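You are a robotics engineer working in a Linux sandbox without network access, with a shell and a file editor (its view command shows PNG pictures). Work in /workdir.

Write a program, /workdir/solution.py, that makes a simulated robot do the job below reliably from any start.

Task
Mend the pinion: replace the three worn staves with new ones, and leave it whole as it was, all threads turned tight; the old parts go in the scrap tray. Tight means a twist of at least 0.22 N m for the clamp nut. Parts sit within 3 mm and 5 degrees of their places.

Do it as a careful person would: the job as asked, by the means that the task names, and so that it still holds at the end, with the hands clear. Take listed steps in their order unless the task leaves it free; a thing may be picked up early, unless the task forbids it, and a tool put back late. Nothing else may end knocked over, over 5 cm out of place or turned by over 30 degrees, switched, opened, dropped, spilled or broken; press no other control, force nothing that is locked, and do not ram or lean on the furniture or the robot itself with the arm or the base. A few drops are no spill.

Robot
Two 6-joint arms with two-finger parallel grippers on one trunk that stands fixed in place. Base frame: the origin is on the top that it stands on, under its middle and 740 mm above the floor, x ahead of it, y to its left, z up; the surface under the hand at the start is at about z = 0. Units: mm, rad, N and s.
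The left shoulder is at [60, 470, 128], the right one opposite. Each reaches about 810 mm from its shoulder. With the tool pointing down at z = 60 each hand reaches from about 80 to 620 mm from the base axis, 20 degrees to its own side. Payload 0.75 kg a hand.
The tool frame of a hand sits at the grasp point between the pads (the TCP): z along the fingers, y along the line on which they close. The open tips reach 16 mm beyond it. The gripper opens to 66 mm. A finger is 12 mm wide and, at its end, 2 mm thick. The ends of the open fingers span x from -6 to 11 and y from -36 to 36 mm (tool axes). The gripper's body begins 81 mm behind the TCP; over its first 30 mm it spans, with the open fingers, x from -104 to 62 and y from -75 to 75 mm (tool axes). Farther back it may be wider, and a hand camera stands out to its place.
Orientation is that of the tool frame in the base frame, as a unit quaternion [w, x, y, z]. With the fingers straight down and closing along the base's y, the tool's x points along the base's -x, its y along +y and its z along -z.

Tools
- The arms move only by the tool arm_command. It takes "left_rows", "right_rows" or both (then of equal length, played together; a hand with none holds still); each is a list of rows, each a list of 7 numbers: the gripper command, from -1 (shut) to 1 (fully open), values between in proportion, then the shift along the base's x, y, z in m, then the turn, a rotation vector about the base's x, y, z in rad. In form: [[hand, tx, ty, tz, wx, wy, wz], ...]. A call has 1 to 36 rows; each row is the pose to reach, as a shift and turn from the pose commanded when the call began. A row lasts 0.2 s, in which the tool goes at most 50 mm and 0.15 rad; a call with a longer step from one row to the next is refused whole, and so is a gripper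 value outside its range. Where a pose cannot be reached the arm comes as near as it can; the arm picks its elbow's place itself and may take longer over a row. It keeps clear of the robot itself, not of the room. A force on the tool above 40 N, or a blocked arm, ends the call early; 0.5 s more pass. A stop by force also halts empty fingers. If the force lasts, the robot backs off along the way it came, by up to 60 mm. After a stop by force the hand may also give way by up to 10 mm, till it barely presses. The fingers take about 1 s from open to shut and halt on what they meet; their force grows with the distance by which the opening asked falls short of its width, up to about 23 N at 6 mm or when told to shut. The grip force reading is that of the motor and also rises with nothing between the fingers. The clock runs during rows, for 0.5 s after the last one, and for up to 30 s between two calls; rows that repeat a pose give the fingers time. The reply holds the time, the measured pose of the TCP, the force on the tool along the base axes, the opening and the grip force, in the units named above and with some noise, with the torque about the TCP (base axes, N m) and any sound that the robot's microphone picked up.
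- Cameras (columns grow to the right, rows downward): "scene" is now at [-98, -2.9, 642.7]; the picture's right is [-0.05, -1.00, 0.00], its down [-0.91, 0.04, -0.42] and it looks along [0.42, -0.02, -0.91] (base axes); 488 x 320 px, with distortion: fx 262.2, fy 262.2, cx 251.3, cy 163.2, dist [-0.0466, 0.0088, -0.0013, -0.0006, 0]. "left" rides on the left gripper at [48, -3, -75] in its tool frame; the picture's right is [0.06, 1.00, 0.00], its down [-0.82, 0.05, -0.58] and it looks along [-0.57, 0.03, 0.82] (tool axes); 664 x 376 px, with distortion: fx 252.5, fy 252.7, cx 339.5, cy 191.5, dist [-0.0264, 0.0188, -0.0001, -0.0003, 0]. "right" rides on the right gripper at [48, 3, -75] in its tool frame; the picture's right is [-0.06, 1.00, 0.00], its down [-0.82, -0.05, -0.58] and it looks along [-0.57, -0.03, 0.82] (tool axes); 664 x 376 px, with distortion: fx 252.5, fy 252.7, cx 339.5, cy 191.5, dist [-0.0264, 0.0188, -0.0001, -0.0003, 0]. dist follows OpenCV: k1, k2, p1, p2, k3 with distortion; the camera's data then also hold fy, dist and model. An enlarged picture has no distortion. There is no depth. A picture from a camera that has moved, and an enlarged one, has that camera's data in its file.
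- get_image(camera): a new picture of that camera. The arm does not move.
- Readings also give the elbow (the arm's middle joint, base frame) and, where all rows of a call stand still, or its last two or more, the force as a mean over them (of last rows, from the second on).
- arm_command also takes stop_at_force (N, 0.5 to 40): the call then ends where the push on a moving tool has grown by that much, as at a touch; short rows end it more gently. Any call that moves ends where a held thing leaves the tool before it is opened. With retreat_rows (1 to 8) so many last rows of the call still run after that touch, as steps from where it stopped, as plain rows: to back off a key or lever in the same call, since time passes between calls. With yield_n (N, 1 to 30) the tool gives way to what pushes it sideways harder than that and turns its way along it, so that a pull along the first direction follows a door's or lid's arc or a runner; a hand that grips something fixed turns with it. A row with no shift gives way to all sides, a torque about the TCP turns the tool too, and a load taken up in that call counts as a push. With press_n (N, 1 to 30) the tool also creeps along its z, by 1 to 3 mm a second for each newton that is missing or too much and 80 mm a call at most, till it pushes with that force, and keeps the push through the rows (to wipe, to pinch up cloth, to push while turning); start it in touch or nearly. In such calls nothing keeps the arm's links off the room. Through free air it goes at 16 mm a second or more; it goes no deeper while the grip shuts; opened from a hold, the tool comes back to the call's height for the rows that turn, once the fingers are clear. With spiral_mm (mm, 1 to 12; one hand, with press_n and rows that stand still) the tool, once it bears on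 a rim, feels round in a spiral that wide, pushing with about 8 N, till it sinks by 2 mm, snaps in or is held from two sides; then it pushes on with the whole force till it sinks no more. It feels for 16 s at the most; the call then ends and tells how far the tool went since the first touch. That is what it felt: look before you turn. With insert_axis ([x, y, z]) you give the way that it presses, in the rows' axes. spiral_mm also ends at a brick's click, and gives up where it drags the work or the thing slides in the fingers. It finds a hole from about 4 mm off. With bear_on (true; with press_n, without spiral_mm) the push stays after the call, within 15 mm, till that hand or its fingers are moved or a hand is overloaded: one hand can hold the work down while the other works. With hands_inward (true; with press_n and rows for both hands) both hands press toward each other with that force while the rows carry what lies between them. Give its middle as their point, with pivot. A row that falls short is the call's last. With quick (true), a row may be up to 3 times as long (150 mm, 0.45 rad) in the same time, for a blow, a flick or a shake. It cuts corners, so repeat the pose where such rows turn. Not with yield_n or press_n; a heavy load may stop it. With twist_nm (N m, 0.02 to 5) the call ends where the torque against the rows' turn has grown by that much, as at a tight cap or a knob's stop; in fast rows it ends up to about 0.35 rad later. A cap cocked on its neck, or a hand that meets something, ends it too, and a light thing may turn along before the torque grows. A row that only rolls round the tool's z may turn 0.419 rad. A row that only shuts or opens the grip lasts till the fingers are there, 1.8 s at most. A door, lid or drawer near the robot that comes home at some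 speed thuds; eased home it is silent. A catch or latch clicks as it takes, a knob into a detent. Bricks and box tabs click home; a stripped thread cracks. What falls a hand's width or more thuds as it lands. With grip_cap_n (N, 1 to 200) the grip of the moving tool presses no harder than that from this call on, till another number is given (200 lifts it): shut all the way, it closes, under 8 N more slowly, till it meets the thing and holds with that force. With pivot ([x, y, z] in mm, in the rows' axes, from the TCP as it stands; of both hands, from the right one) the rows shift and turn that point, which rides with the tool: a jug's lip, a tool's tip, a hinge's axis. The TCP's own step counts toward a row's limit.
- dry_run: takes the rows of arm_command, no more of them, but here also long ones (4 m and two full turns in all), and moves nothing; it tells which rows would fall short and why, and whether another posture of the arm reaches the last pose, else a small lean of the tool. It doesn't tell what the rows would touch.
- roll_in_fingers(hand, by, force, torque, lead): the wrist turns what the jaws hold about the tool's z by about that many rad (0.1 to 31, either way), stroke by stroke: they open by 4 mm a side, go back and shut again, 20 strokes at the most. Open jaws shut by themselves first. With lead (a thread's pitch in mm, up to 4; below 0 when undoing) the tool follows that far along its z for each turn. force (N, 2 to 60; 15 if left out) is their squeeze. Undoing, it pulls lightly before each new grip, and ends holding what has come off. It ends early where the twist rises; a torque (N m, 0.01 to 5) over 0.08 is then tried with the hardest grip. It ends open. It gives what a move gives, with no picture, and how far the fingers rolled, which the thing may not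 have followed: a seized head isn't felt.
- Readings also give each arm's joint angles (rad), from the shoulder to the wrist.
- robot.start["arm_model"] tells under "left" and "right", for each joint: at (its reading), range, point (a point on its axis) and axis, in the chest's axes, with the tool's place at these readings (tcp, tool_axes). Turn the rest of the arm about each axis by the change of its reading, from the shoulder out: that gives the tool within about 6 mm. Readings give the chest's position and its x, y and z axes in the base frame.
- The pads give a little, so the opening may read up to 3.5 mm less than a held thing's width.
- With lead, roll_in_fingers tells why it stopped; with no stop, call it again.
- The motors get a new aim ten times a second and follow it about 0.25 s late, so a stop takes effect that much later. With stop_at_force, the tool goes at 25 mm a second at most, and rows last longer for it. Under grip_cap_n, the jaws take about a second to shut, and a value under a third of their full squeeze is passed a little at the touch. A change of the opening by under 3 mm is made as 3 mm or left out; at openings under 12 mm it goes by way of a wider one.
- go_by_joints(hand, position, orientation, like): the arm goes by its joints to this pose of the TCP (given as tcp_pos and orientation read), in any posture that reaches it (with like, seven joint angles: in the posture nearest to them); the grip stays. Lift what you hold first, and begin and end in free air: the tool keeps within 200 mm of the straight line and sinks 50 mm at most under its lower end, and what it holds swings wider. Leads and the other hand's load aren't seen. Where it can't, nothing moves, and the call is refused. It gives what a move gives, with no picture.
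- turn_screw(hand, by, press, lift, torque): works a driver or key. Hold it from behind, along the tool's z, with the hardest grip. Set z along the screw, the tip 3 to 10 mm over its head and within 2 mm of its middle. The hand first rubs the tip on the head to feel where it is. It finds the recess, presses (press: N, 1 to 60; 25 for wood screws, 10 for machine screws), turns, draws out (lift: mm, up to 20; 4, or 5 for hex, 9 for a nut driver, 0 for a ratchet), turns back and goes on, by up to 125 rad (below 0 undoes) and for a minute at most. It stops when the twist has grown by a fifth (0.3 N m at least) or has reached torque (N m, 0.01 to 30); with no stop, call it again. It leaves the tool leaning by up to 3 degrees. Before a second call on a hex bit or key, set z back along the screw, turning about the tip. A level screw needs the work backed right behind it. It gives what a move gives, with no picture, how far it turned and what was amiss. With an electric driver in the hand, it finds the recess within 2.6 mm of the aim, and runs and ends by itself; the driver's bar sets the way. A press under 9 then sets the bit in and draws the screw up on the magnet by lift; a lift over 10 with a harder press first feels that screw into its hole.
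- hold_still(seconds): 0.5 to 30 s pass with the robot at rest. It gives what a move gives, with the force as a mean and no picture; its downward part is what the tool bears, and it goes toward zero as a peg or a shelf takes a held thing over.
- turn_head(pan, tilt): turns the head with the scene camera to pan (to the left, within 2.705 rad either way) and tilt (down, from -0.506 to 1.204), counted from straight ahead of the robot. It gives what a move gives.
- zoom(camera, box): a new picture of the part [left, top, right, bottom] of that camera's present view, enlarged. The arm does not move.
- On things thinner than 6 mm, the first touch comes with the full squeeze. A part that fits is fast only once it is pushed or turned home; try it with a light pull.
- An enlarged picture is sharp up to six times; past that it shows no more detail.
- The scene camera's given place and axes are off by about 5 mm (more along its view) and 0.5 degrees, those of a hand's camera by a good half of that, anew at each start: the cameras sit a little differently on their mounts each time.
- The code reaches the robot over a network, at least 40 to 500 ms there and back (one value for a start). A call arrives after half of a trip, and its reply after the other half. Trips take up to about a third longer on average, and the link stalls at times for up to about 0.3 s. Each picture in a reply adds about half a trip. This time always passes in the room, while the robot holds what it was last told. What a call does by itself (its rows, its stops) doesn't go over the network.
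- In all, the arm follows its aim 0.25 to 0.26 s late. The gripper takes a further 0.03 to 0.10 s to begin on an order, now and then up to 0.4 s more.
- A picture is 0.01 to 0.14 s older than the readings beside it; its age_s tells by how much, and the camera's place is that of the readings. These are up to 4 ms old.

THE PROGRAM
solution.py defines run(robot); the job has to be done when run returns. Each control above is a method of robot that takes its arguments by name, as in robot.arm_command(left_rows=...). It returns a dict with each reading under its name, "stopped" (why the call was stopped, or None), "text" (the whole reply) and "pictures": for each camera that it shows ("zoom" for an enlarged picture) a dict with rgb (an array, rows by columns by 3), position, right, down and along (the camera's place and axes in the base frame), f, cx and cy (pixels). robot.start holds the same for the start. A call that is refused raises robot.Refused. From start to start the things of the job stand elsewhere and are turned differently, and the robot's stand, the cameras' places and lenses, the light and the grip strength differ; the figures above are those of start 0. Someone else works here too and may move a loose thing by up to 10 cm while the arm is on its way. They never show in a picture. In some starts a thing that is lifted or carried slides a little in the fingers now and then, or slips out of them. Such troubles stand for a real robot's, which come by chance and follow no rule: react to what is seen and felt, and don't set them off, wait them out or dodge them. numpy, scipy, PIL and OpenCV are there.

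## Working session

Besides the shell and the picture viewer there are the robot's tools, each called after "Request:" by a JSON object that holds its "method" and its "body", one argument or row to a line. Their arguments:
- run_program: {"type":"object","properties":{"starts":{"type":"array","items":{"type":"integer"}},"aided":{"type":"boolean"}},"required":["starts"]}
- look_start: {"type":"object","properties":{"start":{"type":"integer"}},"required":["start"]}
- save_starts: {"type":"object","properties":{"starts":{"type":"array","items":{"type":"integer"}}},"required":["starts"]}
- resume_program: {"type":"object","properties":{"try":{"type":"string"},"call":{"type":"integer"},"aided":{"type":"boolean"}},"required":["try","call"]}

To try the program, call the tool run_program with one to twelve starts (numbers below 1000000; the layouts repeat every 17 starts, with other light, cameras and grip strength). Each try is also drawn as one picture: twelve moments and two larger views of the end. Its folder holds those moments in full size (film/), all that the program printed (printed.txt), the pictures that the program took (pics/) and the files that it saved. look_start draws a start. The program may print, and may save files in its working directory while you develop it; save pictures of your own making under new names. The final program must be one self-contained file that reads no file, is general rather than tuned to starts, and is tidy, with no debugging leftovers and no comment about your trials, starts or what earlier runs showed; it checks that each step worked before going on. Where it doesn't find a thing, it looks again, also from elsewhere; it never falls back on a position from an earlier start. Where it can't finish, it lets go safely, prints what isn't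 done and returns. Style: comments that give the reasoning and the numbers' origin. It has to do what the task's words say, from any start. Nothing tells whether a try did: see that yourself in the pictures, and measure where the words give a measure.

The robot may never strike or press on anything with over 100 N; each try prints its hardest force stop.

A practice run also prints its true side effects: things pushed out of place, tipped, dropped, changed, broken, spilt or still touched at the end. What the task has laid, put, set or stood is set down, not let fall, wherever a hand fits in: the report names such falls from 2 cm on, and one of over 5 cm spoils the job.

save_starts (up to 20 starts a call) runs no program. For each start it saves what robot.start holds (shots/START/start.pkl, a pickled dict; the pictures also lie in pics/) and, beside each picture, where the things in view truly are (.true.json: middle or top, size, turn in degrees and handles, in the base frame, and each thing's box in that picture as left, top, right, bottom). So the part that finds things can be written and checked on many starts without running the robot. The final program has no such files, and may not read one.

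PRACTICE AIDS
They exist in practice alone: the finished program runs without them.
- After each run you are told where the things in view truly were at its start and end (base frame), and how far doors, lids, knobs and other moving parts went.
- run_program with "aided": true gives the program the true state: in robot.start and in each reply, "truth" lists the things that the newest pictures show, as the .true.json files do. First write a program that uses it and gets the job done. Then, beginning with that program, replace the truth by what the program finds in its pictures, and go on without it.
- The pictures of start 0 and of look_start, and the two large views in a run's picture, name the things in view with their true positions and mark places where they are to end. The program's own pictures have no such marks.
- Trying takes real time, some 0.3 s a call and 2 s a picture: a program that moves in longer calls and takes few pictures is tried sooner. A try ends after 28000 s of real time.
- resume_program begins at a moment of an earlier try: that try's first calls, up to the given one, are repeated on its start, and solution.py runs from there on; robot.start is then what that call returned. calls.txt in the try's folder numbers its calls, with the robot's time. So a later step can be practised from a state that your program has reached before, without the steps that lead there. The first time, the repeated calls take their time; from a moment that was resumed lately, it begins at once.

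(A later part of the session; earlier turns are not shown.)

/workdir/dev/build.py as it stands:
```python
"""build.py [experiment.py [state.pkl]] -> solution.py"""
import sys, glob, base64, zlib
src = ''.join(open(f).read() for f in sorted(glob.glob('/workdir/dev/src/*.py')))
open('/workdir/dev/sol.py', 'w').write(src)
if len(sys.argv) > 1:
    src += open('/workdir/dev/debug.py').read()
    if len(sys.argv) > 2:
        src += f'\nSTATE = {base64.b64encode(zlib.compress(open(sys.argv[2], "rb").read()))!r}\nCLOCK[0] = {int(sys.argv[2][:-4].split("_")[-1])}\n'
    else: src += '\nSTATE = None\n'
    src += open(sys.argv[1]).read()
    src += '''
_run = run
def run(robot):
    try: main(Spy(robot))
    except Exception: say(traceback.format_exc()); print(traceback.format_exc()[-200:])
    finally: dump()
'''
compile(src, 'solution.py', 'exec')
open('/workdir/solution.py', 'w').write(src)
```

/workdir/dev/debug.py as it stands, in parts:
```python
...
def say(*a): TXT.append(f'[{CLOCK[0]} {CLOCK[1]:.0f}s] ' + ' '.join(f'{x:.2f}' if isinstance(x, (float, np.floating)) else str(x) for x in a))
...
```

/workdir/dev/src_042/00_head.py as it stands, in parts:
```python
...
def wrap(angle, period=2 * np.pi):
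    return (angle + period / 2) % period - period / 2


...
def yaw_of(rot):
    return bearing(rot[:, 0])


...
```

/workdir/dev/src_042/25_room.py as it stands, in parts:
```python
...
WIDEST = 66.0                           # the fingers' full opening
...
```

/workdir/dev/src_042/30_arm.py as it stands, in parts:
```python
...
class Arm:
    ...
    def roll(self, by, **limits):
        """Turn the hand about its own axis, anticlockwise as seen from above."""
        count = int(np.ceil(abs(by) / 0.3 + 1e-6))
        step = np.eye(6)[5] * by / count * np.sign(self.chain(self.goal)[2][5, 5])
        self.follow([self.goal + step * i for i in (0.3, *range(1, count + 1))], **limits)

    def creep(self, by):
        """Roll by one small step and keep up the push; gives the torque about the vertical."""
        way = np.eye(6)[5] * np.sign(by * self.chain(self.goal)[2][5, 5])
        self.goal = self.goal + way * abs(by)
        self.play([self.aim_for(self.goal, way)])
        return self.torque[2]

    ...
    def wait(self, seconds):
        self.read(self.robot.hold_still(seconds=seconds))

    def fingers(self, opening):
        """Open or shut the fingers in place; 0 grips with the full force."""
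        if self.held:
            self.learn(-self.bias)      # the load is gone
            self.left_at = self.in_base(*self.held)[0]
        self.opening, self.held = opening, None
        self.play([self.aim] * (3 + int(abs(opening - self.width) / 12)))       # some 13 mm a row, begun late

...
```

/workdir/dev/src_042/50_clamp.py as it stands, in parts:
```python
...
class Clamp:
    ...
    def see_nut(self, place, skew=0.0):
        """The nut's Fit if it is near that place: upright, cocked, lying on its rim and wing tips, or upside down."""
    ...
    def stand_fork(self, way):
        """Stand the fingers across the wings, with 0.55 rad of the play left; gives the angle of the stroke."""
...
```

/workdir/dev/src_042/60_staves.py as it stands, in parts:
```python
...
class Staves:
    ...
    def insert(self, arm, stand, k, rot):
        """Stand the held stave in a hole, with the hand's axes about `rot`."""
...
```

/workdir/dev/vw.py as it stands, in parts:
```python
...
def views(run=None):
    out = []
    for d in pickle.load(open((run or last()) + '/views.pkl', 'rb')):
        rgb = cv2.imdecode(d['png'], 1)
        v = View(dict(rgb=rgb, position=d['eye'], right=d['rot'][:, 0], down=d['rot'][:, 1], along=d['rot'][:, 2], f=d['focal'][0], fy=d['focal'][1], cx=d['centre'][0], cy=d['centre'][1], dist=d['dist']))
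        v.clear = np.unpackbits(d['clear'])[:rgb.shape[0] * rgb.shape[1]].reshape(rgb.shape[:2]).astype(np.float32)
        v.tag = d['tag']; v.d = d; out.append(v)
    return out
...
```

```bash
cd /workdir && cat dev/y10.py && sed -n 1,200p dev/debug.py | cut -c1-200
```

```text
SLIP = dict(n=0, left=None, step='', rng=None)
def slips_on(robot, chance, most, mean):
    """practice only: open the fingers for a moment some rows after a grip; chance/mean by step name"""
    rng = np.random.default_rng(int(abs(robot.start['left_tcp_pos'][0] * robot.start['right_tcp_pos'][1]) * 100) + SEED)
    _seize, _play = Arm.seize, Arm.play
    def seize(self, *a):
        SLIP['left'] = None
        _seize(self, *a)
        step = [l for l in TXT if '] == ' in l][-1].split('==')[1].split()[0]
        if SLIP['n'] < most and rng.random() < chance.get(step, 0):
            SLIP['left'] = 3 + int(rng.exponential(mean.get(step, 12))); SLIP['step'] = step
    def play(self, aims, **limits):
        names = [f.f_code.co_name for f, _ in traceback.walk_stack(None)]
        if self.held and SLIP['left'] is not None and not {'comes_along', 'fingers', 'come_clear', 'touch', 'lay', 'jiggle'} & set(names):
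            if SLIP['left'] < len(aims):
                i = max(SLIP['left'], 1); SLIP['left'] = None; SLIP['n'] += 1
                _play(self, aims[:i])
                held, self.held = self.held, None
                more = (aims[i:i + 2] + aims[min(i + 1, len(aims) - 1):][:1] * 4)[:5]
                self.opening = min(self.width + 12, WIDEST); _play(self, more)
                say('!! SLIP', SLIP['step'], 'at', self.pos.round())
                self.held, self.opening = held, 0; _play(self, more[-1:] * 9)
                self.goal = 2 * self.aim - self.aim_for(self.aim)
                raise Mishap('emulated slip did not empty the hand')
            SLIP['left'] -= len(aims)
        return _play(self, aims, **limits)
    Arm.seize, Arm.play = seize, play
SEED = 1
def main(robot):
    slips_on(robot, dict(nut_off=.4, nut_on=.5, scrap=.3, renew=.3, disc_off=.2, disc_on=.2), 6, dict(disc_off=4, disc_on=4, nut_off=10, nut_on=14, scrap=14, renew=14))
    _run(robot)


# ---- development only ----
import pickle, traceback, base64
np.set_printoptions(linewidth=220, suppress=True, precision=2)
PNG = True; TXT = []; VIEWS = []; CLOCK = [0, 0]
def say(*a): TXT.append(f'[{CLOCK[0]} {CLOCK[1]:.0f}s] ' + ' '.join(f'{x:.2f}' if isinstance(x, (float, np.floating)) else str(x) for x in a))
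def keep(tag, view, **extra):
    ok, png = cv2.imencode('.png', view.rgb.astype(np.uint8)) if PNG else cv2.imencode('.jpg', view.rgb.astype(np.uint8), [1, 93])
    VIEWS.append(dict(tag=tag, call=CLOCK[0], png=png, eye=view.eye, rot=view.rot, focal=view.focal, centre=view.centre, dist=view.dist,
                      clear=np.packbits(view.clear > .5), **extra))
def dump():
    pickle.dump(VIEWS, open('views.pkl', 'wb')); open('say.txt', 'w').write('\n'.join(TXT) + '\n')
class Spy:
    def __init__(s, robot): s._r = robot; s.start = robot.start; s.Refused = robot.Refused; s.truth = robot.start.get('truth')
    def __getattr__(s, name):
        if name.startswith('_'): raise AttributeError(name)
        def call(**k):
            r = getattr(s._r, name)(**k); CLOCK[0] += 1; CLOCK[1] = r.get('clock', CLOCK[1]); s.last = r
            if 'truth' in r: s.truth = r['truth']
            if r.get('stopped'): say('STOPPED', name, r['stopped'])
            odd = [l for l in r['text'].split('\n') if not any(l.startswith(p) for p in ('clock', 'left_', 'right_', 'chest', 'head', 'left joints', 'right joints', 'taken')) and 'it has an f' not in 
            if odd: say('TEXT', name, odd)
            return r
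        return call
def truth(robot, name): return [t for t in robot.truth if t['name'] == name]
def tell(tag, a):
    p, R = a.target()
    say(tag, a.side[0], 'pos', a.pos, 'defl', a.pos - p, np.degrees(rotvec(a.rot @ R.T)), 'w', a.width, 'f', np.array(a.reply[a.side + '_force']), 't', a.torque, 'j7', a.joints[5])
def scene_zoom(robot, point, zoom=5, tag='scene'):
    v = View(robot.get_image(camera='scene')['pictures']['scene']) if not hasattr(scene_zoom, 'v') else scene_zoom.v
    scene_zoom.v = v
    z = View(robot.zoom(camera='scene', box=v.box(point, zoom))['pictures']['zoom']); keep(tag, z); return z
def state_save(name, obj):
    class P(pickle.Pickler):
        def persistent_id(s, o): return 'robot' if isinstance(o, Spy) else ('cls:' + o.__name__ if isinstance(o, type) and globals().get(o.__name__) is o and o.__module__ == View.__module__ else None)
        def reducer_override(s, o):
            if type(o).__module__ == View.__module__ and not isinstance(o, (type, Spy)) and hasattr(o, '__dict__') and not callable(o):
                return (object.__new__, (type(o),), o.__dict__)
            return NotImplemented
    P(open(f'state_{name}_{CLOCK[0]}.pkl', 'wb')).dump(obj); say('CHECKPOINT', name)
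def state_load(robot, path):
    class U(pickle.Unpickler):
        def persistent_load(s, i): return robot if i == 'robot' else globals()[i[4:]]
    import io, zlib
    return U(io.BytesIO(zlib.decompress(base64.b64decode(STATE)))).load()

LAST = {}
import sys as _sys, time as _time
def _caller(d=2):
    f = _sys._getframe(d)
    while f.f_code.co_name.startswith(('<', '_')) and f.f_back: f = f.f_back
    return f.f_code.co_name + '<' + f.f_back.f_code.co_name
def _report(view, shape, fit, pos, rot, who):
    if who.startswith('loose_stave') and (fit.share < .45 or LAST.get('f') is fit): return
    LAST['f'] = fit
    if shape is leaflet_shape: return say('LEAFLET', fit.pos, f'{fit.share:.2f}')
    say('FIT', who, fit.pos, 'moved', fit.pos - pos, np.degrees(rotvec(fit.rot @ rot.T)), f'share {fit.share:.2f} n {fit.count}')
    if who.startswith('loose_stave'): return
    if VIEWS and VIEWS[-1].get('id') == id(view.rgb) and VIEWS[-1]['call'] == CLOCK[0] and np.allclose(VIEWS[-1]['eye'], view.eye):
        VIEWS[-1]['pts'] = np.vstack([VIEWS[-1]['pts'], posed(view, shape, fit.pos, fit.rot)[:, 0]])
    else: keep(who.split('<')[0], view, pts=posed(view, shape, fit.pos, fit.rot)[:, 0], id=id(view.rgb), prior=(pos, rot), fit=(fit.pos, fit.rot))
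_locate = locate; _inside = [0]
def locate(view, shape, pos, rot, *a, **k):
    _inside[0] += 1
    try: fit = _locate(view, shape, pos, rot, *a, **k)
    finally: _inside[0] -= 1
    _report(view, shape, fit, pos, rot, _caller()); return fit
_fit = Fit.__init__
def _init(self, view, shape, pos, rot, *a, **k):
    _fit(self, view, shape, pos, rot, *a, **k)
    if not _inside[0]:
        for v in view: _report(v, shape, self, pos, rot, _caller())
Fit.__init__ = _init
def _trace(cls, name, after):
    f = getattr(cls, name)
    def _g(self, *a, **k):
        c0 = CLOCK[0]; r = f(self, *a, **k); after(self, a, k, r, CLOCK[0] - c0, _caller()); return r
    _g.__name__ = name
    setattr(cls, name, _g)
def _arm(name):
    def _after(a, args, k, r, n, who):
        if who.split('<')[0] in ('lift', 'lower', 'place', 'touch', 'twist', 'travel', 'ease'): return
        say(f'  {a.side[0]}.{name}', *[x for x in args[:1] if np.ndim(x) == 0], f'({n})', who.split('<')[0], 'pos', a.pos.round(1), 'lag', a.lag().round(1), 'w', a.width, f'tz {a.torque[2]:.2f}', '' i
    _trace(Arm, name, _after)
for _n in ('place', 'lift', 'lower', 'glide', 'roll', 'twist', 'touch', 'fingers', 'jiggle', 'travel', 'ease', 'creep'): _arm(_n)
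_trace(Arm, 'calibrate', lambda a, args, k, r, n, who: say('CAL', a.side, r, np.degrees(a.zeros), a.shift, a.eye))
_trace(Arm, 'best_of', lambda s, args, k, r, n, who: say('GRIP', who, s.side, *(['None'] if r is None else [r[0], 'side', np.degrees(yaw_of(r[1])), 'lean', np.degrees(lean_on(r[1][2])), 'room', args[1
_trace(Bench, 'free_spots', lambda s, args, k, r, n, who: say('SPOTS', len(r), r[:1]))
_trace(Bench, 'find_oblong', lambda s, args, k, r, n, who: say('OBLONG', args[0], r[0], np.degrees(r[1])))

_mishap = Trouble.__init__
def _tinit(self, *a): Exception.__init__(self, *a); say('!!', type(self).__name__, *a, _caller())
Trouble.__init__ = _tinit
_attempt = attempt
def attempt(bench, step, *d):
    say('==', step.__name__, *d, f'real {_time.time() - _T0:.0f}')
    OBJ[type(step.__self__).__name__] = step.__self__
    if CHECK and not (bench.out and bench.out.held): state_save(step.__name__ + ''.join(map(str, d)), (bench, OBJ.get('Clamp'), OBJ.get('Staves')))
    return _attempt(bench, step, *d)
_T0 = _time.time(); OBJ = {}; CHECK = True
_trace(Arm, 'see_held', lambda a, args, k, r, n, who: say('HELD', a.held[0], np.degrees(rotvec(upright(-a.held[1][:, 2])))))
#_trace(Arm, 'seize', lambda a, args, k, r, n, who: say('SEIZED', a.held[0], np.degrees(rotvec(upright(-a.held[1][:, 2])))))

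_over = Bench.overviews
def _overviews(self):
    for v in _over(self):
        keep('overview', v); yield v
Bench.overviews = _overviews

_loose = loose_stave
def loose_stave(views, place):
    fit = _loose(views, place)
    for v in views: keep('fallen', v, place=place, **({'pts': posed(v, middle_shape, fit.pos, fit.rot)[:, 0]} if fit else {}))
    say('LOOSE', place, len(views), *([fit.pos, fit.rot[:, 2], fit.share] if fit else ['none'])); return fit
```

```bash
cd /workdir && cat > dev/y11.py <<'EOF'
def main(robot):
    """practice only: after the job, load the nut and see whether it gives"""
    _run(robot)
    clamp = OBJ['Clamp']; arm = clamp.arm
    arm.wait(30)
    def wings():
        ys = [yaw_of(clamp.see_nut(clamp.nut, s).rot) for s in (0, 0.8)]
        return np.degrees(wrap(np.array(ys), np.pi))
    a = wings()
    clamp.stand_fork(-1)
    friction, log = np.mean([arm.creep(-0.06) for _ in range(4)]), [0]
    while log[-1] < 0.33 and len(log) < 60:
        log.append(arm.creep(-0.02) - friction)
    more = [arm.creep(-1e-4) - friction for _ in range(5)]
    arm.roll(0.4); arm.fingers(WIDEST)
    b = wings()
    clamp.stand_fork(1)
    back, undo = np.mean([arm.creep(0.06) for _ in range(4)]), []
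    for _ in range(45):
        undo.append(back - arm.creep(0.02))
    arm.fingers(WIDEST)
    c = wings()
    say('PROBE', a, b, c, 'friction', friction, back, 'on', np.array(log[-8:]), 'held', np.array(more), 'undo', np.array(undo))
    print('wings', a.round(1), 'after', np.round(np.mean(more), 2), 'Nm', b.round(1), 'undo peak', np.round(max(undo), 2))
EOF
python3 dev/build.py dev/y11.py
```

```text
(no output)
```

Request:
{"method": "run_program", "body": {
  "starts": [2,9,16,21]
}}

```text
start 2: the program ran to its end; ended at 1346 s after 611 calls; force stops 0; side effects: none; picture: runs/044_start2/film.png
truly, at the start (base frame, mm): pale stave middle [121.0, 337.0, 54.0], turned -83.0 degrees; pale stave middle [128.0, 277.0, 54.0], turned -83.0 degrees; pale stave middle [110.0, 75.0, 76.0], turned -90.0 degrees; pale stave middle [135.0, 217.0, 54.0], turned -83.0 degrees; pale stave middle [110.0, 5.0, 76.0], turned -90.0 degrees; top disc middle [145.0, 40.0, 133.0], turned -90.0 degrees; clamp nut middle [145.0, 40.0, 165.0], turned -90.0 degrees; worn stave middle [95.0, 40.0, 76.0], turned -90.0 degrees; scrap top [152.0, -180.0, 4.0], turned -126.0 degrees; stave rack middle [128.0, 277.0, 8.0], turned -83.0 degrees; lantern leaflet middle [401.0, -137.0, 133.0], turned -96.0 degrees
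truly, at the end (base frame, mm): pale stave middle [145.0, -10.0, 76.0], turned -90.0 degrees; pale stave middle [145.0, 90.0, 76.0], turned -76.0 degrees; pale stave middle [195.0, 40.0, 76.0], turned -90.0 degrees; pale stave middle [180.0, 75.0, 76.0], turned -90.0 degrees; pale stave middle [95.0, 40.0, 76.0], turned -62.0 degrees; pale stave middle [110.0, 75.0, 76.0], turned -90.0 degrees; pale stave middle [180.0, 4.0, 76.0], turned 89.0 degrees; pale stave middle [110.0, 5.0, 76.0], turned -90.0 degrees; top disc middle [145.0, 40.0, 133.0], turned -90.0 degrees; clamp nut middle [145.0, 40.0, 165.0], turned 16.0 degrees; worn stave middle [150.0, -180.0, 14.0], turned 144.0 degrees; worn stave middle [177.0, -196.0, 14.0], turned 144.0 degrees; worn stave middle [125.0, -158.0, 14.0], turned -36.0 degrees; scrap top [153.0, -178.0, 4.0], turned -126.0 degrees; scrap tray middle [153.0, -178.0, 18.0], turned -126.0 degrees; stave rack middle [128.0, 279.0, 8.0], turned -83.0 degrees
The pinion is mended.
wings [-16.4 -15.8] after 0.36 Nm [-16.2 -16. ] undo peak 0.33

start 9: the program ran to its end; ended at 1357 s after 665 calls; force stops 0; side effects: none; picture: runs/044_start9/film.png
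truly, at the start (base frame, mm): pale stave middle [295.0, -60.0, 76.0], turned -90.0 degrees; pale stave middle [228.0, 289.0, 54.0], turned -114.0 degrees; pale stave middle [330.0, 25.0, 76.0], turned -90.0 degrees; pale stave middle [204.0, 234.0, 54.0], turned -114.0 degrees; pale stave middle [260.0, 25.0, 76.0], turned -90.0 degrees; pale stave middle [179.0, 179.0, 54.0], turned -114.0 degrees; pale stave middle [260.0, -45.0, 76.0], turned -90.0 degrees; top disc middle [295.0, -10.0, 133.0], turned -90.0 degrees; clamp nut middle [295.0, -10.0, 165.0], turned -90.0 degrees; worn stave middle [330.0, -45.0, 76.0], turned -90.0 degrees; worn stave middle [295.0, 40.0, 76.0], turned -90.0 degrees; worn stave middle [245.0, -10.0, 76.0], turned -90.0 degrees; scrap top [257.0, -291.0, 4.0], turned -88.0 degrees; stave rack middle [204.0, 234.0, 8.0], turned -114.0 degrees; scrap tray middle [257.0, -291.0, 18.0], turned -88.0 degrees; lantern leaflet middle [582.0, -183.0, 133.0], turned -88.0 degrees
truly, at the end (base frame, mm): pale stave middle [295.0, -60.0, 76.0], turned -90.0 degrees; pale stave middle [331.0, -45.0, 76.0], turned 28.0 degrees; pale stave middle [330.0, 25.0, 76.0], turned -90.0 degrees; pale stave middle [245.0, -10.0, 76.0], turned -101.0 degrees; pale stave middle [260.0, 25.0, 76.0], turned -90.0 degrees; pale stave middle [295.0, 40.0, 76.0], turned -164.0 degrees; pale stave middle [260.0, -45.0, 76.0], turned -90.0 degrees; top disc middle [295.0, -10.0, 133.0], turned -90.0 degrees; clamp nut middle [295.0, -10.0, 165.0], turned 45.0 degrees; worn stave middle [259.0, -285.0, 14.0], turned 93.0 degrees; worn stave middle [259.0, -332.0, 14.0], turned 93.0 degrees; worn stave middle [254.0, -240.0, 14.0], turned -87.0 degrees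; scrap top [259.0, -291.0, 4.0], turned -87.0 degrees; stave rack middle [203.0, 234.0, 8.0], turned -114.0 degrees; scrap tray middle [259.0, -291.0, 18.0], turned -87.0 degrees; lantern leaflet middle [582.0, -183.0, 133.0], turned -88.0 degrees
The pinion is mended.
wings [16.4 16.3] after 0.35 Nm [15.3 14.7] undo peak 0.44

start 16: the program ran to its end; ended at 1339 s after 644 calls; force stops 0; side effects: none; picture: runs/044_start16/film.png
truly, at the start (base frame, mm): pale stave middle [295.0, -110.0, 76.0], turned -90.0 degrees; pale stave middle [181.0, 290.0, 54.0], turned -80.0 degrees; pale stave middle [330.0, -25.0, 76.0], turned -90.0 degrees; pale stave middle [191.0, 230.0, 54.0], turned -80.0 degrees; pale stave middle [260.0, -25.0, 76.0], turned -90.0 degrees; pale stave middle [202.0, 171.0, 54.0], turned -80.0 degrees; pale stave middle [260.0, -95.0, 76.0], turned -90.0 degrees; top disc middle [295.0, -60.0, 133.0], turned -90.0 degrees; clamp nut middle [295.0, -60.0, 165.0], turned -90.0 degrees; worn stave middle [330.0, -95.0, 76.0], turned -90.0 degrees; worn stave middle [295.0, -10.0, 76.0], turned -90.0 degrees; worn stave middle [245.0, -60.0, 76.0], turned -90.0 degrees; scrap top [227.0, -260.0, 4.0], turned -126.0 degrees; scrap tray middle [227.0, -260.0, 18.0], turned -126.0 degrees; lantern leaflet middle [545.0, -263.0, 133.0], turned -86.0 degrees; stave rack middle [191.0, 230.0, 8.0], turned -80.0 degrees
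truly, at the end (base frame, mm): pale stave middle [295.0, -110.0, 76.0], turned -90.0 degrees; pale stave middle [295.0, -10.0, 76.0], turned -157.0 degrees; pale stave middle [330.0, -25.0, 76.0], turned -90.0 degrees; pale stave middle [245.0, -60.0, 76.0], turned -71.0 degrees; pale stave middle [260.0, -25.0, 76.0], turned -90.0 degrees; pale stave middle [331.0, -95.0, 76.0], turned 81.0 degrees; pale stave middle [260.0, -95.0, 76.0], turned -90.0 degrees; top disc middle [295.0, -60.0, 133.0], turned -90.0 degrees; clamp nut middle [295.0, -60.0, 165.0], turned 77.0 degrees; worn stave middle [226.0, -258.0, 14.0], turned 144.0 degrees; worn stave middle [252.0, -278.0, 14.0], turned 144.0 degrees; worn stave middle [200.0, -240.0, 14.0], turned -36.0 degrees; scrap top [228.0, -257.0, 4.0], turned -126.0 degrees; scrap tray middle [228.0, -257.0, 18.0], turned -126.0 degrees; lantern leaflet middle [545.0, -263.0, 133.0], turned -86.0 degrees; stave rack middle [190.0, 231.0, 8.0], turned -80.0 degrees
The pinion is mended.
wings [46.5 46.6] after 0.31 Nm [46.1 46.1] undo peak 0.46

start 21: the program ran to its end; ended at 1303 s after 654 calls; force stops 0; side effects: none; picture: runs/044_start21/film.png
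truly, at the start (base frame, mm): pale stave middle [376.0, 271.0, 54.0], turned -59.0 degrees; pale stave middle [280.0, 75.0, 76.0], turned -90.0 degrees; pale stave middle [407.0, 219.0, 54.0], turned -59.0 degrees; pale stave middle [210.0, 75.0, 76.0], turned -90.0 degrees; pale stave middle [438.0, 168.0, 54.0], turned -59.0 degrees; pale stave middle [210.0, 5.0, 76.0], turned -90.0 degrees; top disc middle [245.0, 40.0, 133.0], turned -90.0 degrees; clamp nut middle [245.0, 40.0, 165.0], turned -90.0 degrees; worn stave middle [280.0, 5.0, 76.0], turned -90.0 degrees; worn stave middle [245.0, 90.0, 76.0], turned -90.0 degrees; worn stave middle [195.0, 40.0, 76.0], turned -90.0 degrees; scrap top [289.0, -172.0, 4.0], turned -59.0 degrees; stave rack middle [407.0, 219.0, 8.0], turned -59.0 degrees; lantern leaflet middle [536.0, -228.0, 133.0], turned -100.0 degrees; scrap tray middle [289.0, -172.0, 18.0], turned -59.0 degrees
truly, at the end (base frame, mm): pale stave middle [245.0, -10.0, 76.0], turned -90.0 degrees; pale stave middle [245.0, 90.0, 76.0], turned -150.0 degrees; pale stave middle [295.0, 40.0, 76.0], turned -90.0 degrees; pale stave middle [280.0, 75.0, 76.0], turned -90.0 degrees; pale stave middle [195.0, 40.0, 76.0], turned -55.0 degrees; pale stave middle [210.0, 75.0, 76.0], turned -90.0 degrees; pale stave middle [280.0, 5.0, 76.0], turned 89.0 degrees; pale stave middle [210.0, 5.0, 76.0], turned -90.0 degrees; top disc middle [245.0, 40.0, 133.0], turned -90.0 degrees; clamp nut middle [245.0, 40.0, 165.0], turned 14.0 degrees; worn stave middle [289.0, -170.0, 14.0], turned 31.0 degrees; worn stave middle [316.0, -152.0, 14.0], turned -149.0 degrees; worn stave middle [263.0, -184.0, 14.0], turned -150.0 degrees; scrap top [289.0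, -172.0, 4.0], turned -59.0 degrees; scrap tray middle [289.0, -172.0, 18.0], turned -59.0 degrees; stave rack middle [406.0, 221.0, 8.0], turned -59.0 degrees
The pinion is mended.
wings [-20.8 -20.7] after 0.38 Nm [-20.9 -20.9] undo peak 0.45
```

```bash
cd /workdir && grep -h -A1 PROBE runs/044_*/say.txt | cut -c1-700
```

```text
[644 1339s] PROBE [46.49 46.61] [46.09 46.13] [77.22 76.61] friction 0.07 -0.06 on [-0.01  0.01  0.    0.01  0.05  0.03  0.19  0.37] held [0.33 0.32 0.28 0.32 0.29] undo [ 0.02  0.02 -0.01  0.   -0.01 -0.04 -0.04  0.01  0.05  0.03  0.03  0.02  0.01  0.02  0.02  0.03  0.05  0.09  0.27  0.46  0.39  0.22  0.06  0.01  0.02  0.02  0.01  0.05  0.05  0.03  0.07  0.04  0.05  0.06  0.03  0.04
  0.05  0.04  0.03  0.01  0.06  0.04  0.01  0.04  0.06]
--
[611 1346s] PROBE [-16.35 -15.84] [-16.19 -15.97] [15.43 10.69] friction 0.06 -0.09 on [0.   0.02 0.07 0.03 0.05 0.03 0.1  0.41] held [0.38 0.35 0.39 0.34 0.35] undo [ 0.01  0.    0.01  0.    0.    0.03 -0.02  0.   -0.03 -0.05 -0.01 -0.01  0.03  0.   -0.01 -0.01  0.02  0.09  0.29  0.33  0.23  0.02  0.01  0.05  0.04  0.01 -0.01  0.03 -0.01  0.05  0.04  0.03  0.04  0.02  0.02  0.
  0.04  0.01  0.04  0.01  0.03  0.03  0.02  0.03  0.03]
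--
[654 1303s] PROBE [-20.82 -20.68] [-20.93 -20.88] [13.3  13.18] friction 0.06 -0.09 on [ 0.   -0.01  0.04  0.04  0.05  0.02  0.06  0.42] held [0.35 0.41 0.41 0.39 0.33] undo [-0.02 -0.   -0.04 -0.02 -0.03 -0.03 -0.02 -0.02 -0.03 -0.06 -0.05 -0.03 -0.   -0.03 -0.    0.01 -0.02  0.03  0.09  0.45  0.3   0.17  0.05  0.02 -0.04  0.03  0.01  0.04  0.03  0.01  0.02 -0.01  0.02  0.02  0.02  0.03
 -0.02  0.01 -0.02 -0.   -0.01  0.05  0.06 -0.01  0.04]
--
[665 1356s] PROBE [16.44 16.26] [15.34 14.71] [45.69 45.58] friction 0.08 -0.09 on [-0.03  0.02  0.1   0.03  0.04  0.04  0.09  0.42] held [0.37 0.36 0.36 0.33 0.32] undo [ 0.   -0.03  0.01 -0.01 -0.05 -0.01  0.01  0.01 -0.01 -0.04 -0.03  0.01 -0.01 -0.01  0.01  0.02  0.01  0.07  0.45  0.38  0.21  0.09  0.    0.01  0.03  0.01  0.03  0.02  0.01  0.06  0.03  0.03  0.04  0.    0.02  0.06
  0.01  0.01  0.06  0.03  0.02  0.04  0.04  0.02  0.01]
```

```bash
cd /workdir; for d in runs/042_* runs/043_*; do grep 'creep.*tighten' $d/say.txt | tail -3 | awk '{printf "%s ", $NF}'; echo -n "| "; done; echo; cat dev/off.py; cat dev/t19.py | head -50
```

```text
0.18 0.21 0.56 | 0.25 0.37 0.55 | 0.42 0.48 0.64 | 0.32 0.45 0.56 | 0.15 0.20 0.56 | 0.24 0.47 0.62 | 0.43 0.52 0.70 | 0.14 0.54 0.62 | 0.12 0.48 0.55 | 0.18 0.37 0.57 | 0.37 0.48 0.55 | 0.45 0.52 0.60 | 0.16 0.46 0.56 | 0.53 0.55 0.73 | 0.22 0.22 0.62 | 0.20 0.20 0.57 | 0.34 0.46 0.54 | 0.39 0.47 0.58 | 0.40 0.49 0.60 | 0.17 0.25 0.55 | 0.17 0.24 0.57 | 0.22 0.51 0.61 | 0.19 0.50 0.57 | 0.41 0.50 0.62 | 
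"""offline bench for a layout: real overview, nominal arms"""
import sys, json, time; sys.path.insert(0,'/workdir/dev')
from vw import *
from t10 import mk
import sol
OVER = {}
for r, d in pickle.load(open('/tmp/over.pkl', 'rb')):
    if d['call'] == 8: OVER.setdefault(int(r.split('start')[1]) % 17, d)
class Fake:
    def __init__(s, n):
        s.start = pickle.load(open(f'/workdir/shots/{n}/start.pkl', 'rb')); s.d = OVER[n]
    def turn_head(s, **k): pass
    def get_image(s, camera):
        d = s.d
        return {'pictures': {'scene': dict(rgb=cv2.imdecode(d['png'], 1), position=d['eye'], right=d['rot'][:, 0], down=d['rot'][:, 1], along=d['rot'][:, 2], f=d['focal'][0], fy=d['focal'][1], cx=d['centre'][0], cy=d['centre'][1], dist=d['dist'])}}
def bench(n):
    b = Bench(Fake(n))
    tr = json.load(open(glob.glob(f'/workdir/shots/{n}/pics/*scene.true.json')[0]))['things']
    b.centre = at_height([t for t in tr if t['name'] == 'clamp nut'][0]['centre'], 0); b.axes = LEVEL; b.note('pinion', b.centre)
    b.rack = b.find_oblong('rack'); b.tray = b.find_oblong('tray')
    return b
class Stop(Exception): pass
class F:
    def __init__(s, pos, rot): s.pos, s.rot = pos, rot
from off import *
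from multiprocessing import Pool
def one(n):
    if n not in OVER: return f'{n} none'
    b = bench(n); c = Clamp(b); arm = c.arm; out = f'L{n} {arm.side[0]} '
    log = []
    _b = Arm.best_of
    def best(self, o, room, e=2.5):
        t = time.time(); r = _b(self, o, room, e); log.append((r, room.at(*r) if r else None, time.time() - t)); return r
    Arm.best_of = best
    def stop(*a, **k): raise Stop
    Arm.travel = stop; Bench.use = lambda s, a: a
    def plan(f, *a):
        log.clear()
        try: f(*a)
        except Stop: pass
        except Trouble as e: return None
        return log[-1]
    def first(place, side, d):
        v = next(b.vantages(arm, place, side, d), None)
        return '-' if v is None else f'{np.degrees(wrap(yaw_of(v[1]) - side)):.0f}'
    out += 'looks ' + first(b.centre + 164 * Z, c.side, 130) + ' ' + first(b.centre + 129 * Z, c.side, 190)
    c.disc_home = (b.centre + DISC_Z * Z, LEVEL)
    for name, held, spots in (('nut', (np.array([.7, 0, 21]), DOWN.T @ turn(np.pi / 2 * Z)), lambda: b.free_spots(arm, 35, [ring(s, 95) for s in b.free_spots(arm, DISC_R)[:1]])),
                              ('disc', (np.array([3.5, 0, 36]), DOWN.T), lambda: b.free_spots(arm, DISC_R))):
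        if name == 'disc':
            r = plan(c.take_disc, F(b.centre + DISC_Z * Z, LEVEL)); out += f' | off lean {np.degrees(lean_on(r[0][1][2])):.0f}'
        t = time.time(); S = spots(); t = time.time() - t
        arm.held = held; r = plan(b.set_down, arm, S); arm.held = None
        pos, rot = r[0]; place = pos + rot @ held[0]; prot = rot @ held[1]; b.note(name, place, prot)
        out += f' | {name} {len(S)} {place[:2].round()} skew {np.degrees(wrap(yaw_of(rot) - b.facing(arm, place))):.0f} room {r[1]:.0f}'
        out += ' look ' + first(place + 12 * Z, b.facing(arm, place), 130 if name == 'nut' else 190)
        r = plan(c.take_nut if name == 'nut' else c.take_disc, F(place, prot))
        out += f' re lean {np.degrees(lean_on(r[0][1][2])):.0f} room {r[1]:.0f}'
    s = Staves(b); s.tray = b.tray; ra = b.nearest(s.tray[0]); out += ' | lanes'
    for k in (2, 4, 7):
        g = s.grip_in_cage(ra, k); foot = s.cage.foot(k)
        ra.held = (g[1].T @ (foot - g[0]), g[1].T); s.cage.filled.discard(k)
        s.scrapped = (2, 4, 7).index(k); p = s.into_tray(ra); out += f' {np.degrees(yaw_of(p[0][1])):.0f}'
    Arm.best_of = _b
    return out
if __name__ == '__main__':
    for r in Pool(2).map(one, range(17)): print(r)
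```

```bash
cd /workdir && for d in runs/*_start*; do f=$d/say.txt; [ -f $f ] || continue; grep -q 'SLIP\|DROP' $f && continue; grep -n 'STOPPED.*left the tool\|lost its hold' $f | grep -v 'Mishap.*stopped in' | while IFS=: read n rest; do step=$(head -$n $f | grep '== ' | tail -1 | awk '{print $4}'); g=$(head -$n $f | grep 'fingers 0 ' | tail -1 | awk '{print $1,$2}'); after=$(tail -n +$n $f | grep -m1 ' pos ' | sed 's/.*pos //; s/lag.*//'); echo "$(basename $d) $step grip$g -> $(echo $rest | cut -c1-14) at $after"; done; done | head -50; ls runs | cut -c1-3 | sort | uniq -c | awk '{printf "%s:%s ", $2, $1}'
```

```text
013_start0  grip -> [399 834s] STO at [204.01  37.49 179.3 ] defl [0. 0. 0.] [0. 0. 0.] w 7.60 f [ 1.7 -5.9  3.1] t [ 0.11  0.01 -0.31] j7 -1.63
013_start0  grip -> [400 836s] STO at [204.01  37.49 179.3 ] defl [0. 0. 0.] [0. 0. 0.] w 7.60 f [ 1.7 -5.9  3.1] t [ 0.11  0.01 -0.31] j7 -1.63
013_start0  grip -> [409 854s] STO at [193.71  39.23 184.56] defl [-0.37  0.68  1.66] [1.53 0.48 0.14] w 0.00 f [-0.5  1.8  0.2] t [0.05 0.08 0.03] j7 -1.83
013_start0  grip -> [421 878s] STO at [192.75  40.68 182.03] defl [-1.17  0.68  0.76] [0.35 1.26 0.13] w 0.00 f [-2.1  3.1 -1.4] t [0.09 0.12 0.08] j7 -1.84
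013_start0  grip -> [433 901s] STO at [192.27  39.33 179.27] defl [-2.37  0.44  0.27] [-0.77  1.39  0.31] w 0.00 f [-1.1  4.6 -1.2] t [-0.11  0.06  0.11] j7 -1.81
022_start1 nut_off grip[125 318s] -> [126 320s] STO at [230.3  -8.3 186.7] 
027_start12 disc_on grip[316 772s] -> [317 774s] STO at [443.2 210.9 136. ] 
027_start15 nut_off grip[117 361s] -> [121 375s] STO at [200.2  35.3 214.4] 
027_start15 nut_off grip[135 413s] -> [136 415s] STO at [201.4  31.6 189.3] 
027_start15 nut_off grip[150 454s] -> [151 456s] STO at [208.1  27.4 189.4] 
030_start0 disc_off grip[132 356s] -> [135 366s] STO at [160.8 160.9 219.9] 
032_start27 nut_off grip[108 293s] -> [112 306s] STO at [202.6  41.6 208.9] 
032_start33 renew grip[270 714s] -> [303 808s] STO at 
032_start33 renew grip[270 714s] -> [304 810s] !!  at 
032_start37 nut_on grip[315 781s] -> [317 786s] STO at [520.2 215.2 135.4] 
038_start27  grip -> raise Mishap(f at 
039_start27  grip -> raise Mishap(f at 
042_start39 disc_on grip[295 731s] -> [297 736s] STO at [  90.4 -177.7  142.7] 
042_start39 disc_on grip[322 797s] -> [324 802s] STO at [  88.1 -111.2  228.6] 
002:1 003:1 004:1 005:3 006:1 007:1 008:1 010:1 011:1 012:1 013:1 014:1 015:1 016:1 017:1 018:1 019:1 020:1 021:4 022:3 023:8 024:5 025:3 026:2 027:12 028:1 029:8 030:8 031:10 032:12 033:1 034:1 035:12 036:1 037:12 038:1 039:1 040:1 041:10 042:12 043:12 044:4 
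```

```bash
cd /workdir && cat dev/vw.py | head -60; ls /tmp/over.pkl; cat dev/t10.py | head -20
```

```text
import sys, glob, pickle
sys.path.insert(0, '/workdir/dev')
from sol import *
np.set_printoptions(linewidth=200, suppress=True, precision=2)
def last(k=-1): return sorted(glob.glob('/workdir/runs/*'))[k]
def views(run=None):
    out = []
    for d in pickle.load(open((run or last()) + '/views.pkl', 'rb')):
        rgb = cv2.imdecode(d['png'], 1)
        v = View(dict(rgb=rgb, position=d['eye'], right=d['rot'][:, 0], down=d['rot'][:, 1], along=d['rot'][:, 2], f=d['focal'][0], fy=d['focal'][1], cx=d['centre'][0], cy=d['centre'][1], dist=d['dist']))
        v.clear = np.unpackbits(d['clear'])[:rgb.shape[0] * rgb.shape[1]].reshape(rgb.shape[:2]).astype(np.float32)
        v.tag = d['tag']; v.d = d; out.append(v)
    return out
def show(v, pts=None, scale=1, gamma=.8, mask=True, col=(0, 255, 0), label=True):
    im = (255 * (v.rgb / 255) ** gamma).astype(np.uint8)
    if mask:
        e = cv2.morphologyEx((v.clear > .5).astype(np.uint8), cv2.MORPH_GRADIENT, np.ones((2, 2))) > 0; im[e] = (0, 160, 255)
    im = cv2.resize(im, None, fx=scale, fy=scale, interpolation=cv2.INTER_CUBIC if scale > 1 else cv2.INTER_AREA)
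    if pts is not None:
        if pts.ndim == 3: pts = pts[:, 0]
        for u in v.pixels(pts):
            if np.all(np.abs(u) < 5000): cv2.circle(im, tuple(int(((x + .5) * scale - .5) * 16) for x in u), 12, col, -1, cv2.LINE_AA, 4)
    if label and hasattr(v, 'tag'): cv2.putText(im, f"{v.tag} {v.d['call']}", (4, 14), 0, .5, (255, 255, 255), 1, cv2.LINE_AA)
    return im
def sheet(ims, cols=2, out='/workdir/pics/m.png'):
    H = max(i.shape[0] for i in ims); W = max(i.shape[1] for i in ims); rows = -(-len(ims) // cols)
    M = np.zeros((rows * H, min(cols, len(ims)) * W, 3), np.uint8)
    for k, i in enumerate(ims): M[k // cols * H:k // cols * H + i.shape[0], k % cols * W:k % cols * W + i.shape[1]] = i
    cv2.imwrite(out, M[..., ::-1])
def load_state(path):
    import sol
    class U(pickle.Unpickler):
        def persistent_load(s, i): return None if i == 'robot' else getattr(sol, i[4:])
    return U(open(path, 'rb')).load()
if __name__ == '__main__':
    # vw.py run cols scale tagprefix...
    run = last() if sys.argv[1] == '-' else sys.argv[1]
    V = [v for v in views(run) if len(sys.argv) < 5 or any(v.tag.startswith(t) or str(v.d['call']) == t for t in sys.argv[4:])]
    sheet([show(v, v.d.get('pts'), float(sys.argv[3])) for v in V], int(sys.argv[2])); print([(v.tag, v.d['call']) for v in V])
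/tmp/over.pkl
import sys; sys.path.insert(0,'/workdir/dev')
from vw import *
from multiprocessing import Pool
def mk(d):
    rgb = cv2.imdecode(d['png'], 1)
    v = View(dict(rgb=rgb, position=d['eye'], right=d['rot'][:, 0], down=d['rot'][:, 1], along=d['rot'][:, 2], f=d['focal'][0], fy=d['focal'][1], cx=d['centre'][0], cy=d['centre'][1], dist=d['dist']))
    v.clear = np.unpackbits(d['clear'])[:rgb.shape[0] * rgb.shape[1]].reshape(rgb.shape[:2]).astype(np.float32)
    v.tag = d['tag']; v.d = d; return v
def one(item):
    run, d = item
    v = mk(d); pos, rot = d['prior']
    ext = (d['pts'] - d['fit'][0]) @ d['fit'][1]
    r = np.hypot(ext[:, 0], ext[:, 1]).max()
    name, base = ('stave', stave_shape) if r < 22 else ('nut', nut_shape) if r < 50 else ('disc', bare_disc_shape)
    point = np.array([0, 0, {'stave': 79, 'nut': 13, 'disc': 28}[name]], float)
    for _ in range(3):   # recover the pivot from the stored outline
        e = posed(v, about(base, point), *d['fit'])[:, 0]
        from scipy.spatial import cKDTree
        for _ in range(10):
            e = posed(v, about(base, point), *d['fit'])[:, 0]
```

```bash
cd /workdir && python3 - <<'EOF'
import sys; sys.path.insert(0,'dev')
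from vw import *
for r in ('runs/041_start12','runs/041_start10'):
    V = pickle.load(open(r+'/views.pkl','rb'))
    print(r, [(v['tag'], v['call']) for v in V[-6:]])
ims=[]
for r in ('runs/041_start12','runs/041_start10'):
    V = pickle.load(open(r+'/views.pkl','rb'))
    v=[v for v in V if v['tag']=='see_nut'][-1]
    ims.append(cv2.imdecode(v['png'],1)[...,::-1])
cv2.imwrite('pics/m.png', np.hstack(ims))
EOF
```

```text
runs/041_start12 [('see_nut', 126), ('overview', 130), ('see_nut', 135), ('overview', 138), ('overview', 139), ('see_nut', 141)]
runs/041_start10 [('see_nut', 148), ('see_nut', 151), ('see_nut', 156), ('overview', 159), ('overview', 160), ('see_nut', 162)]
```

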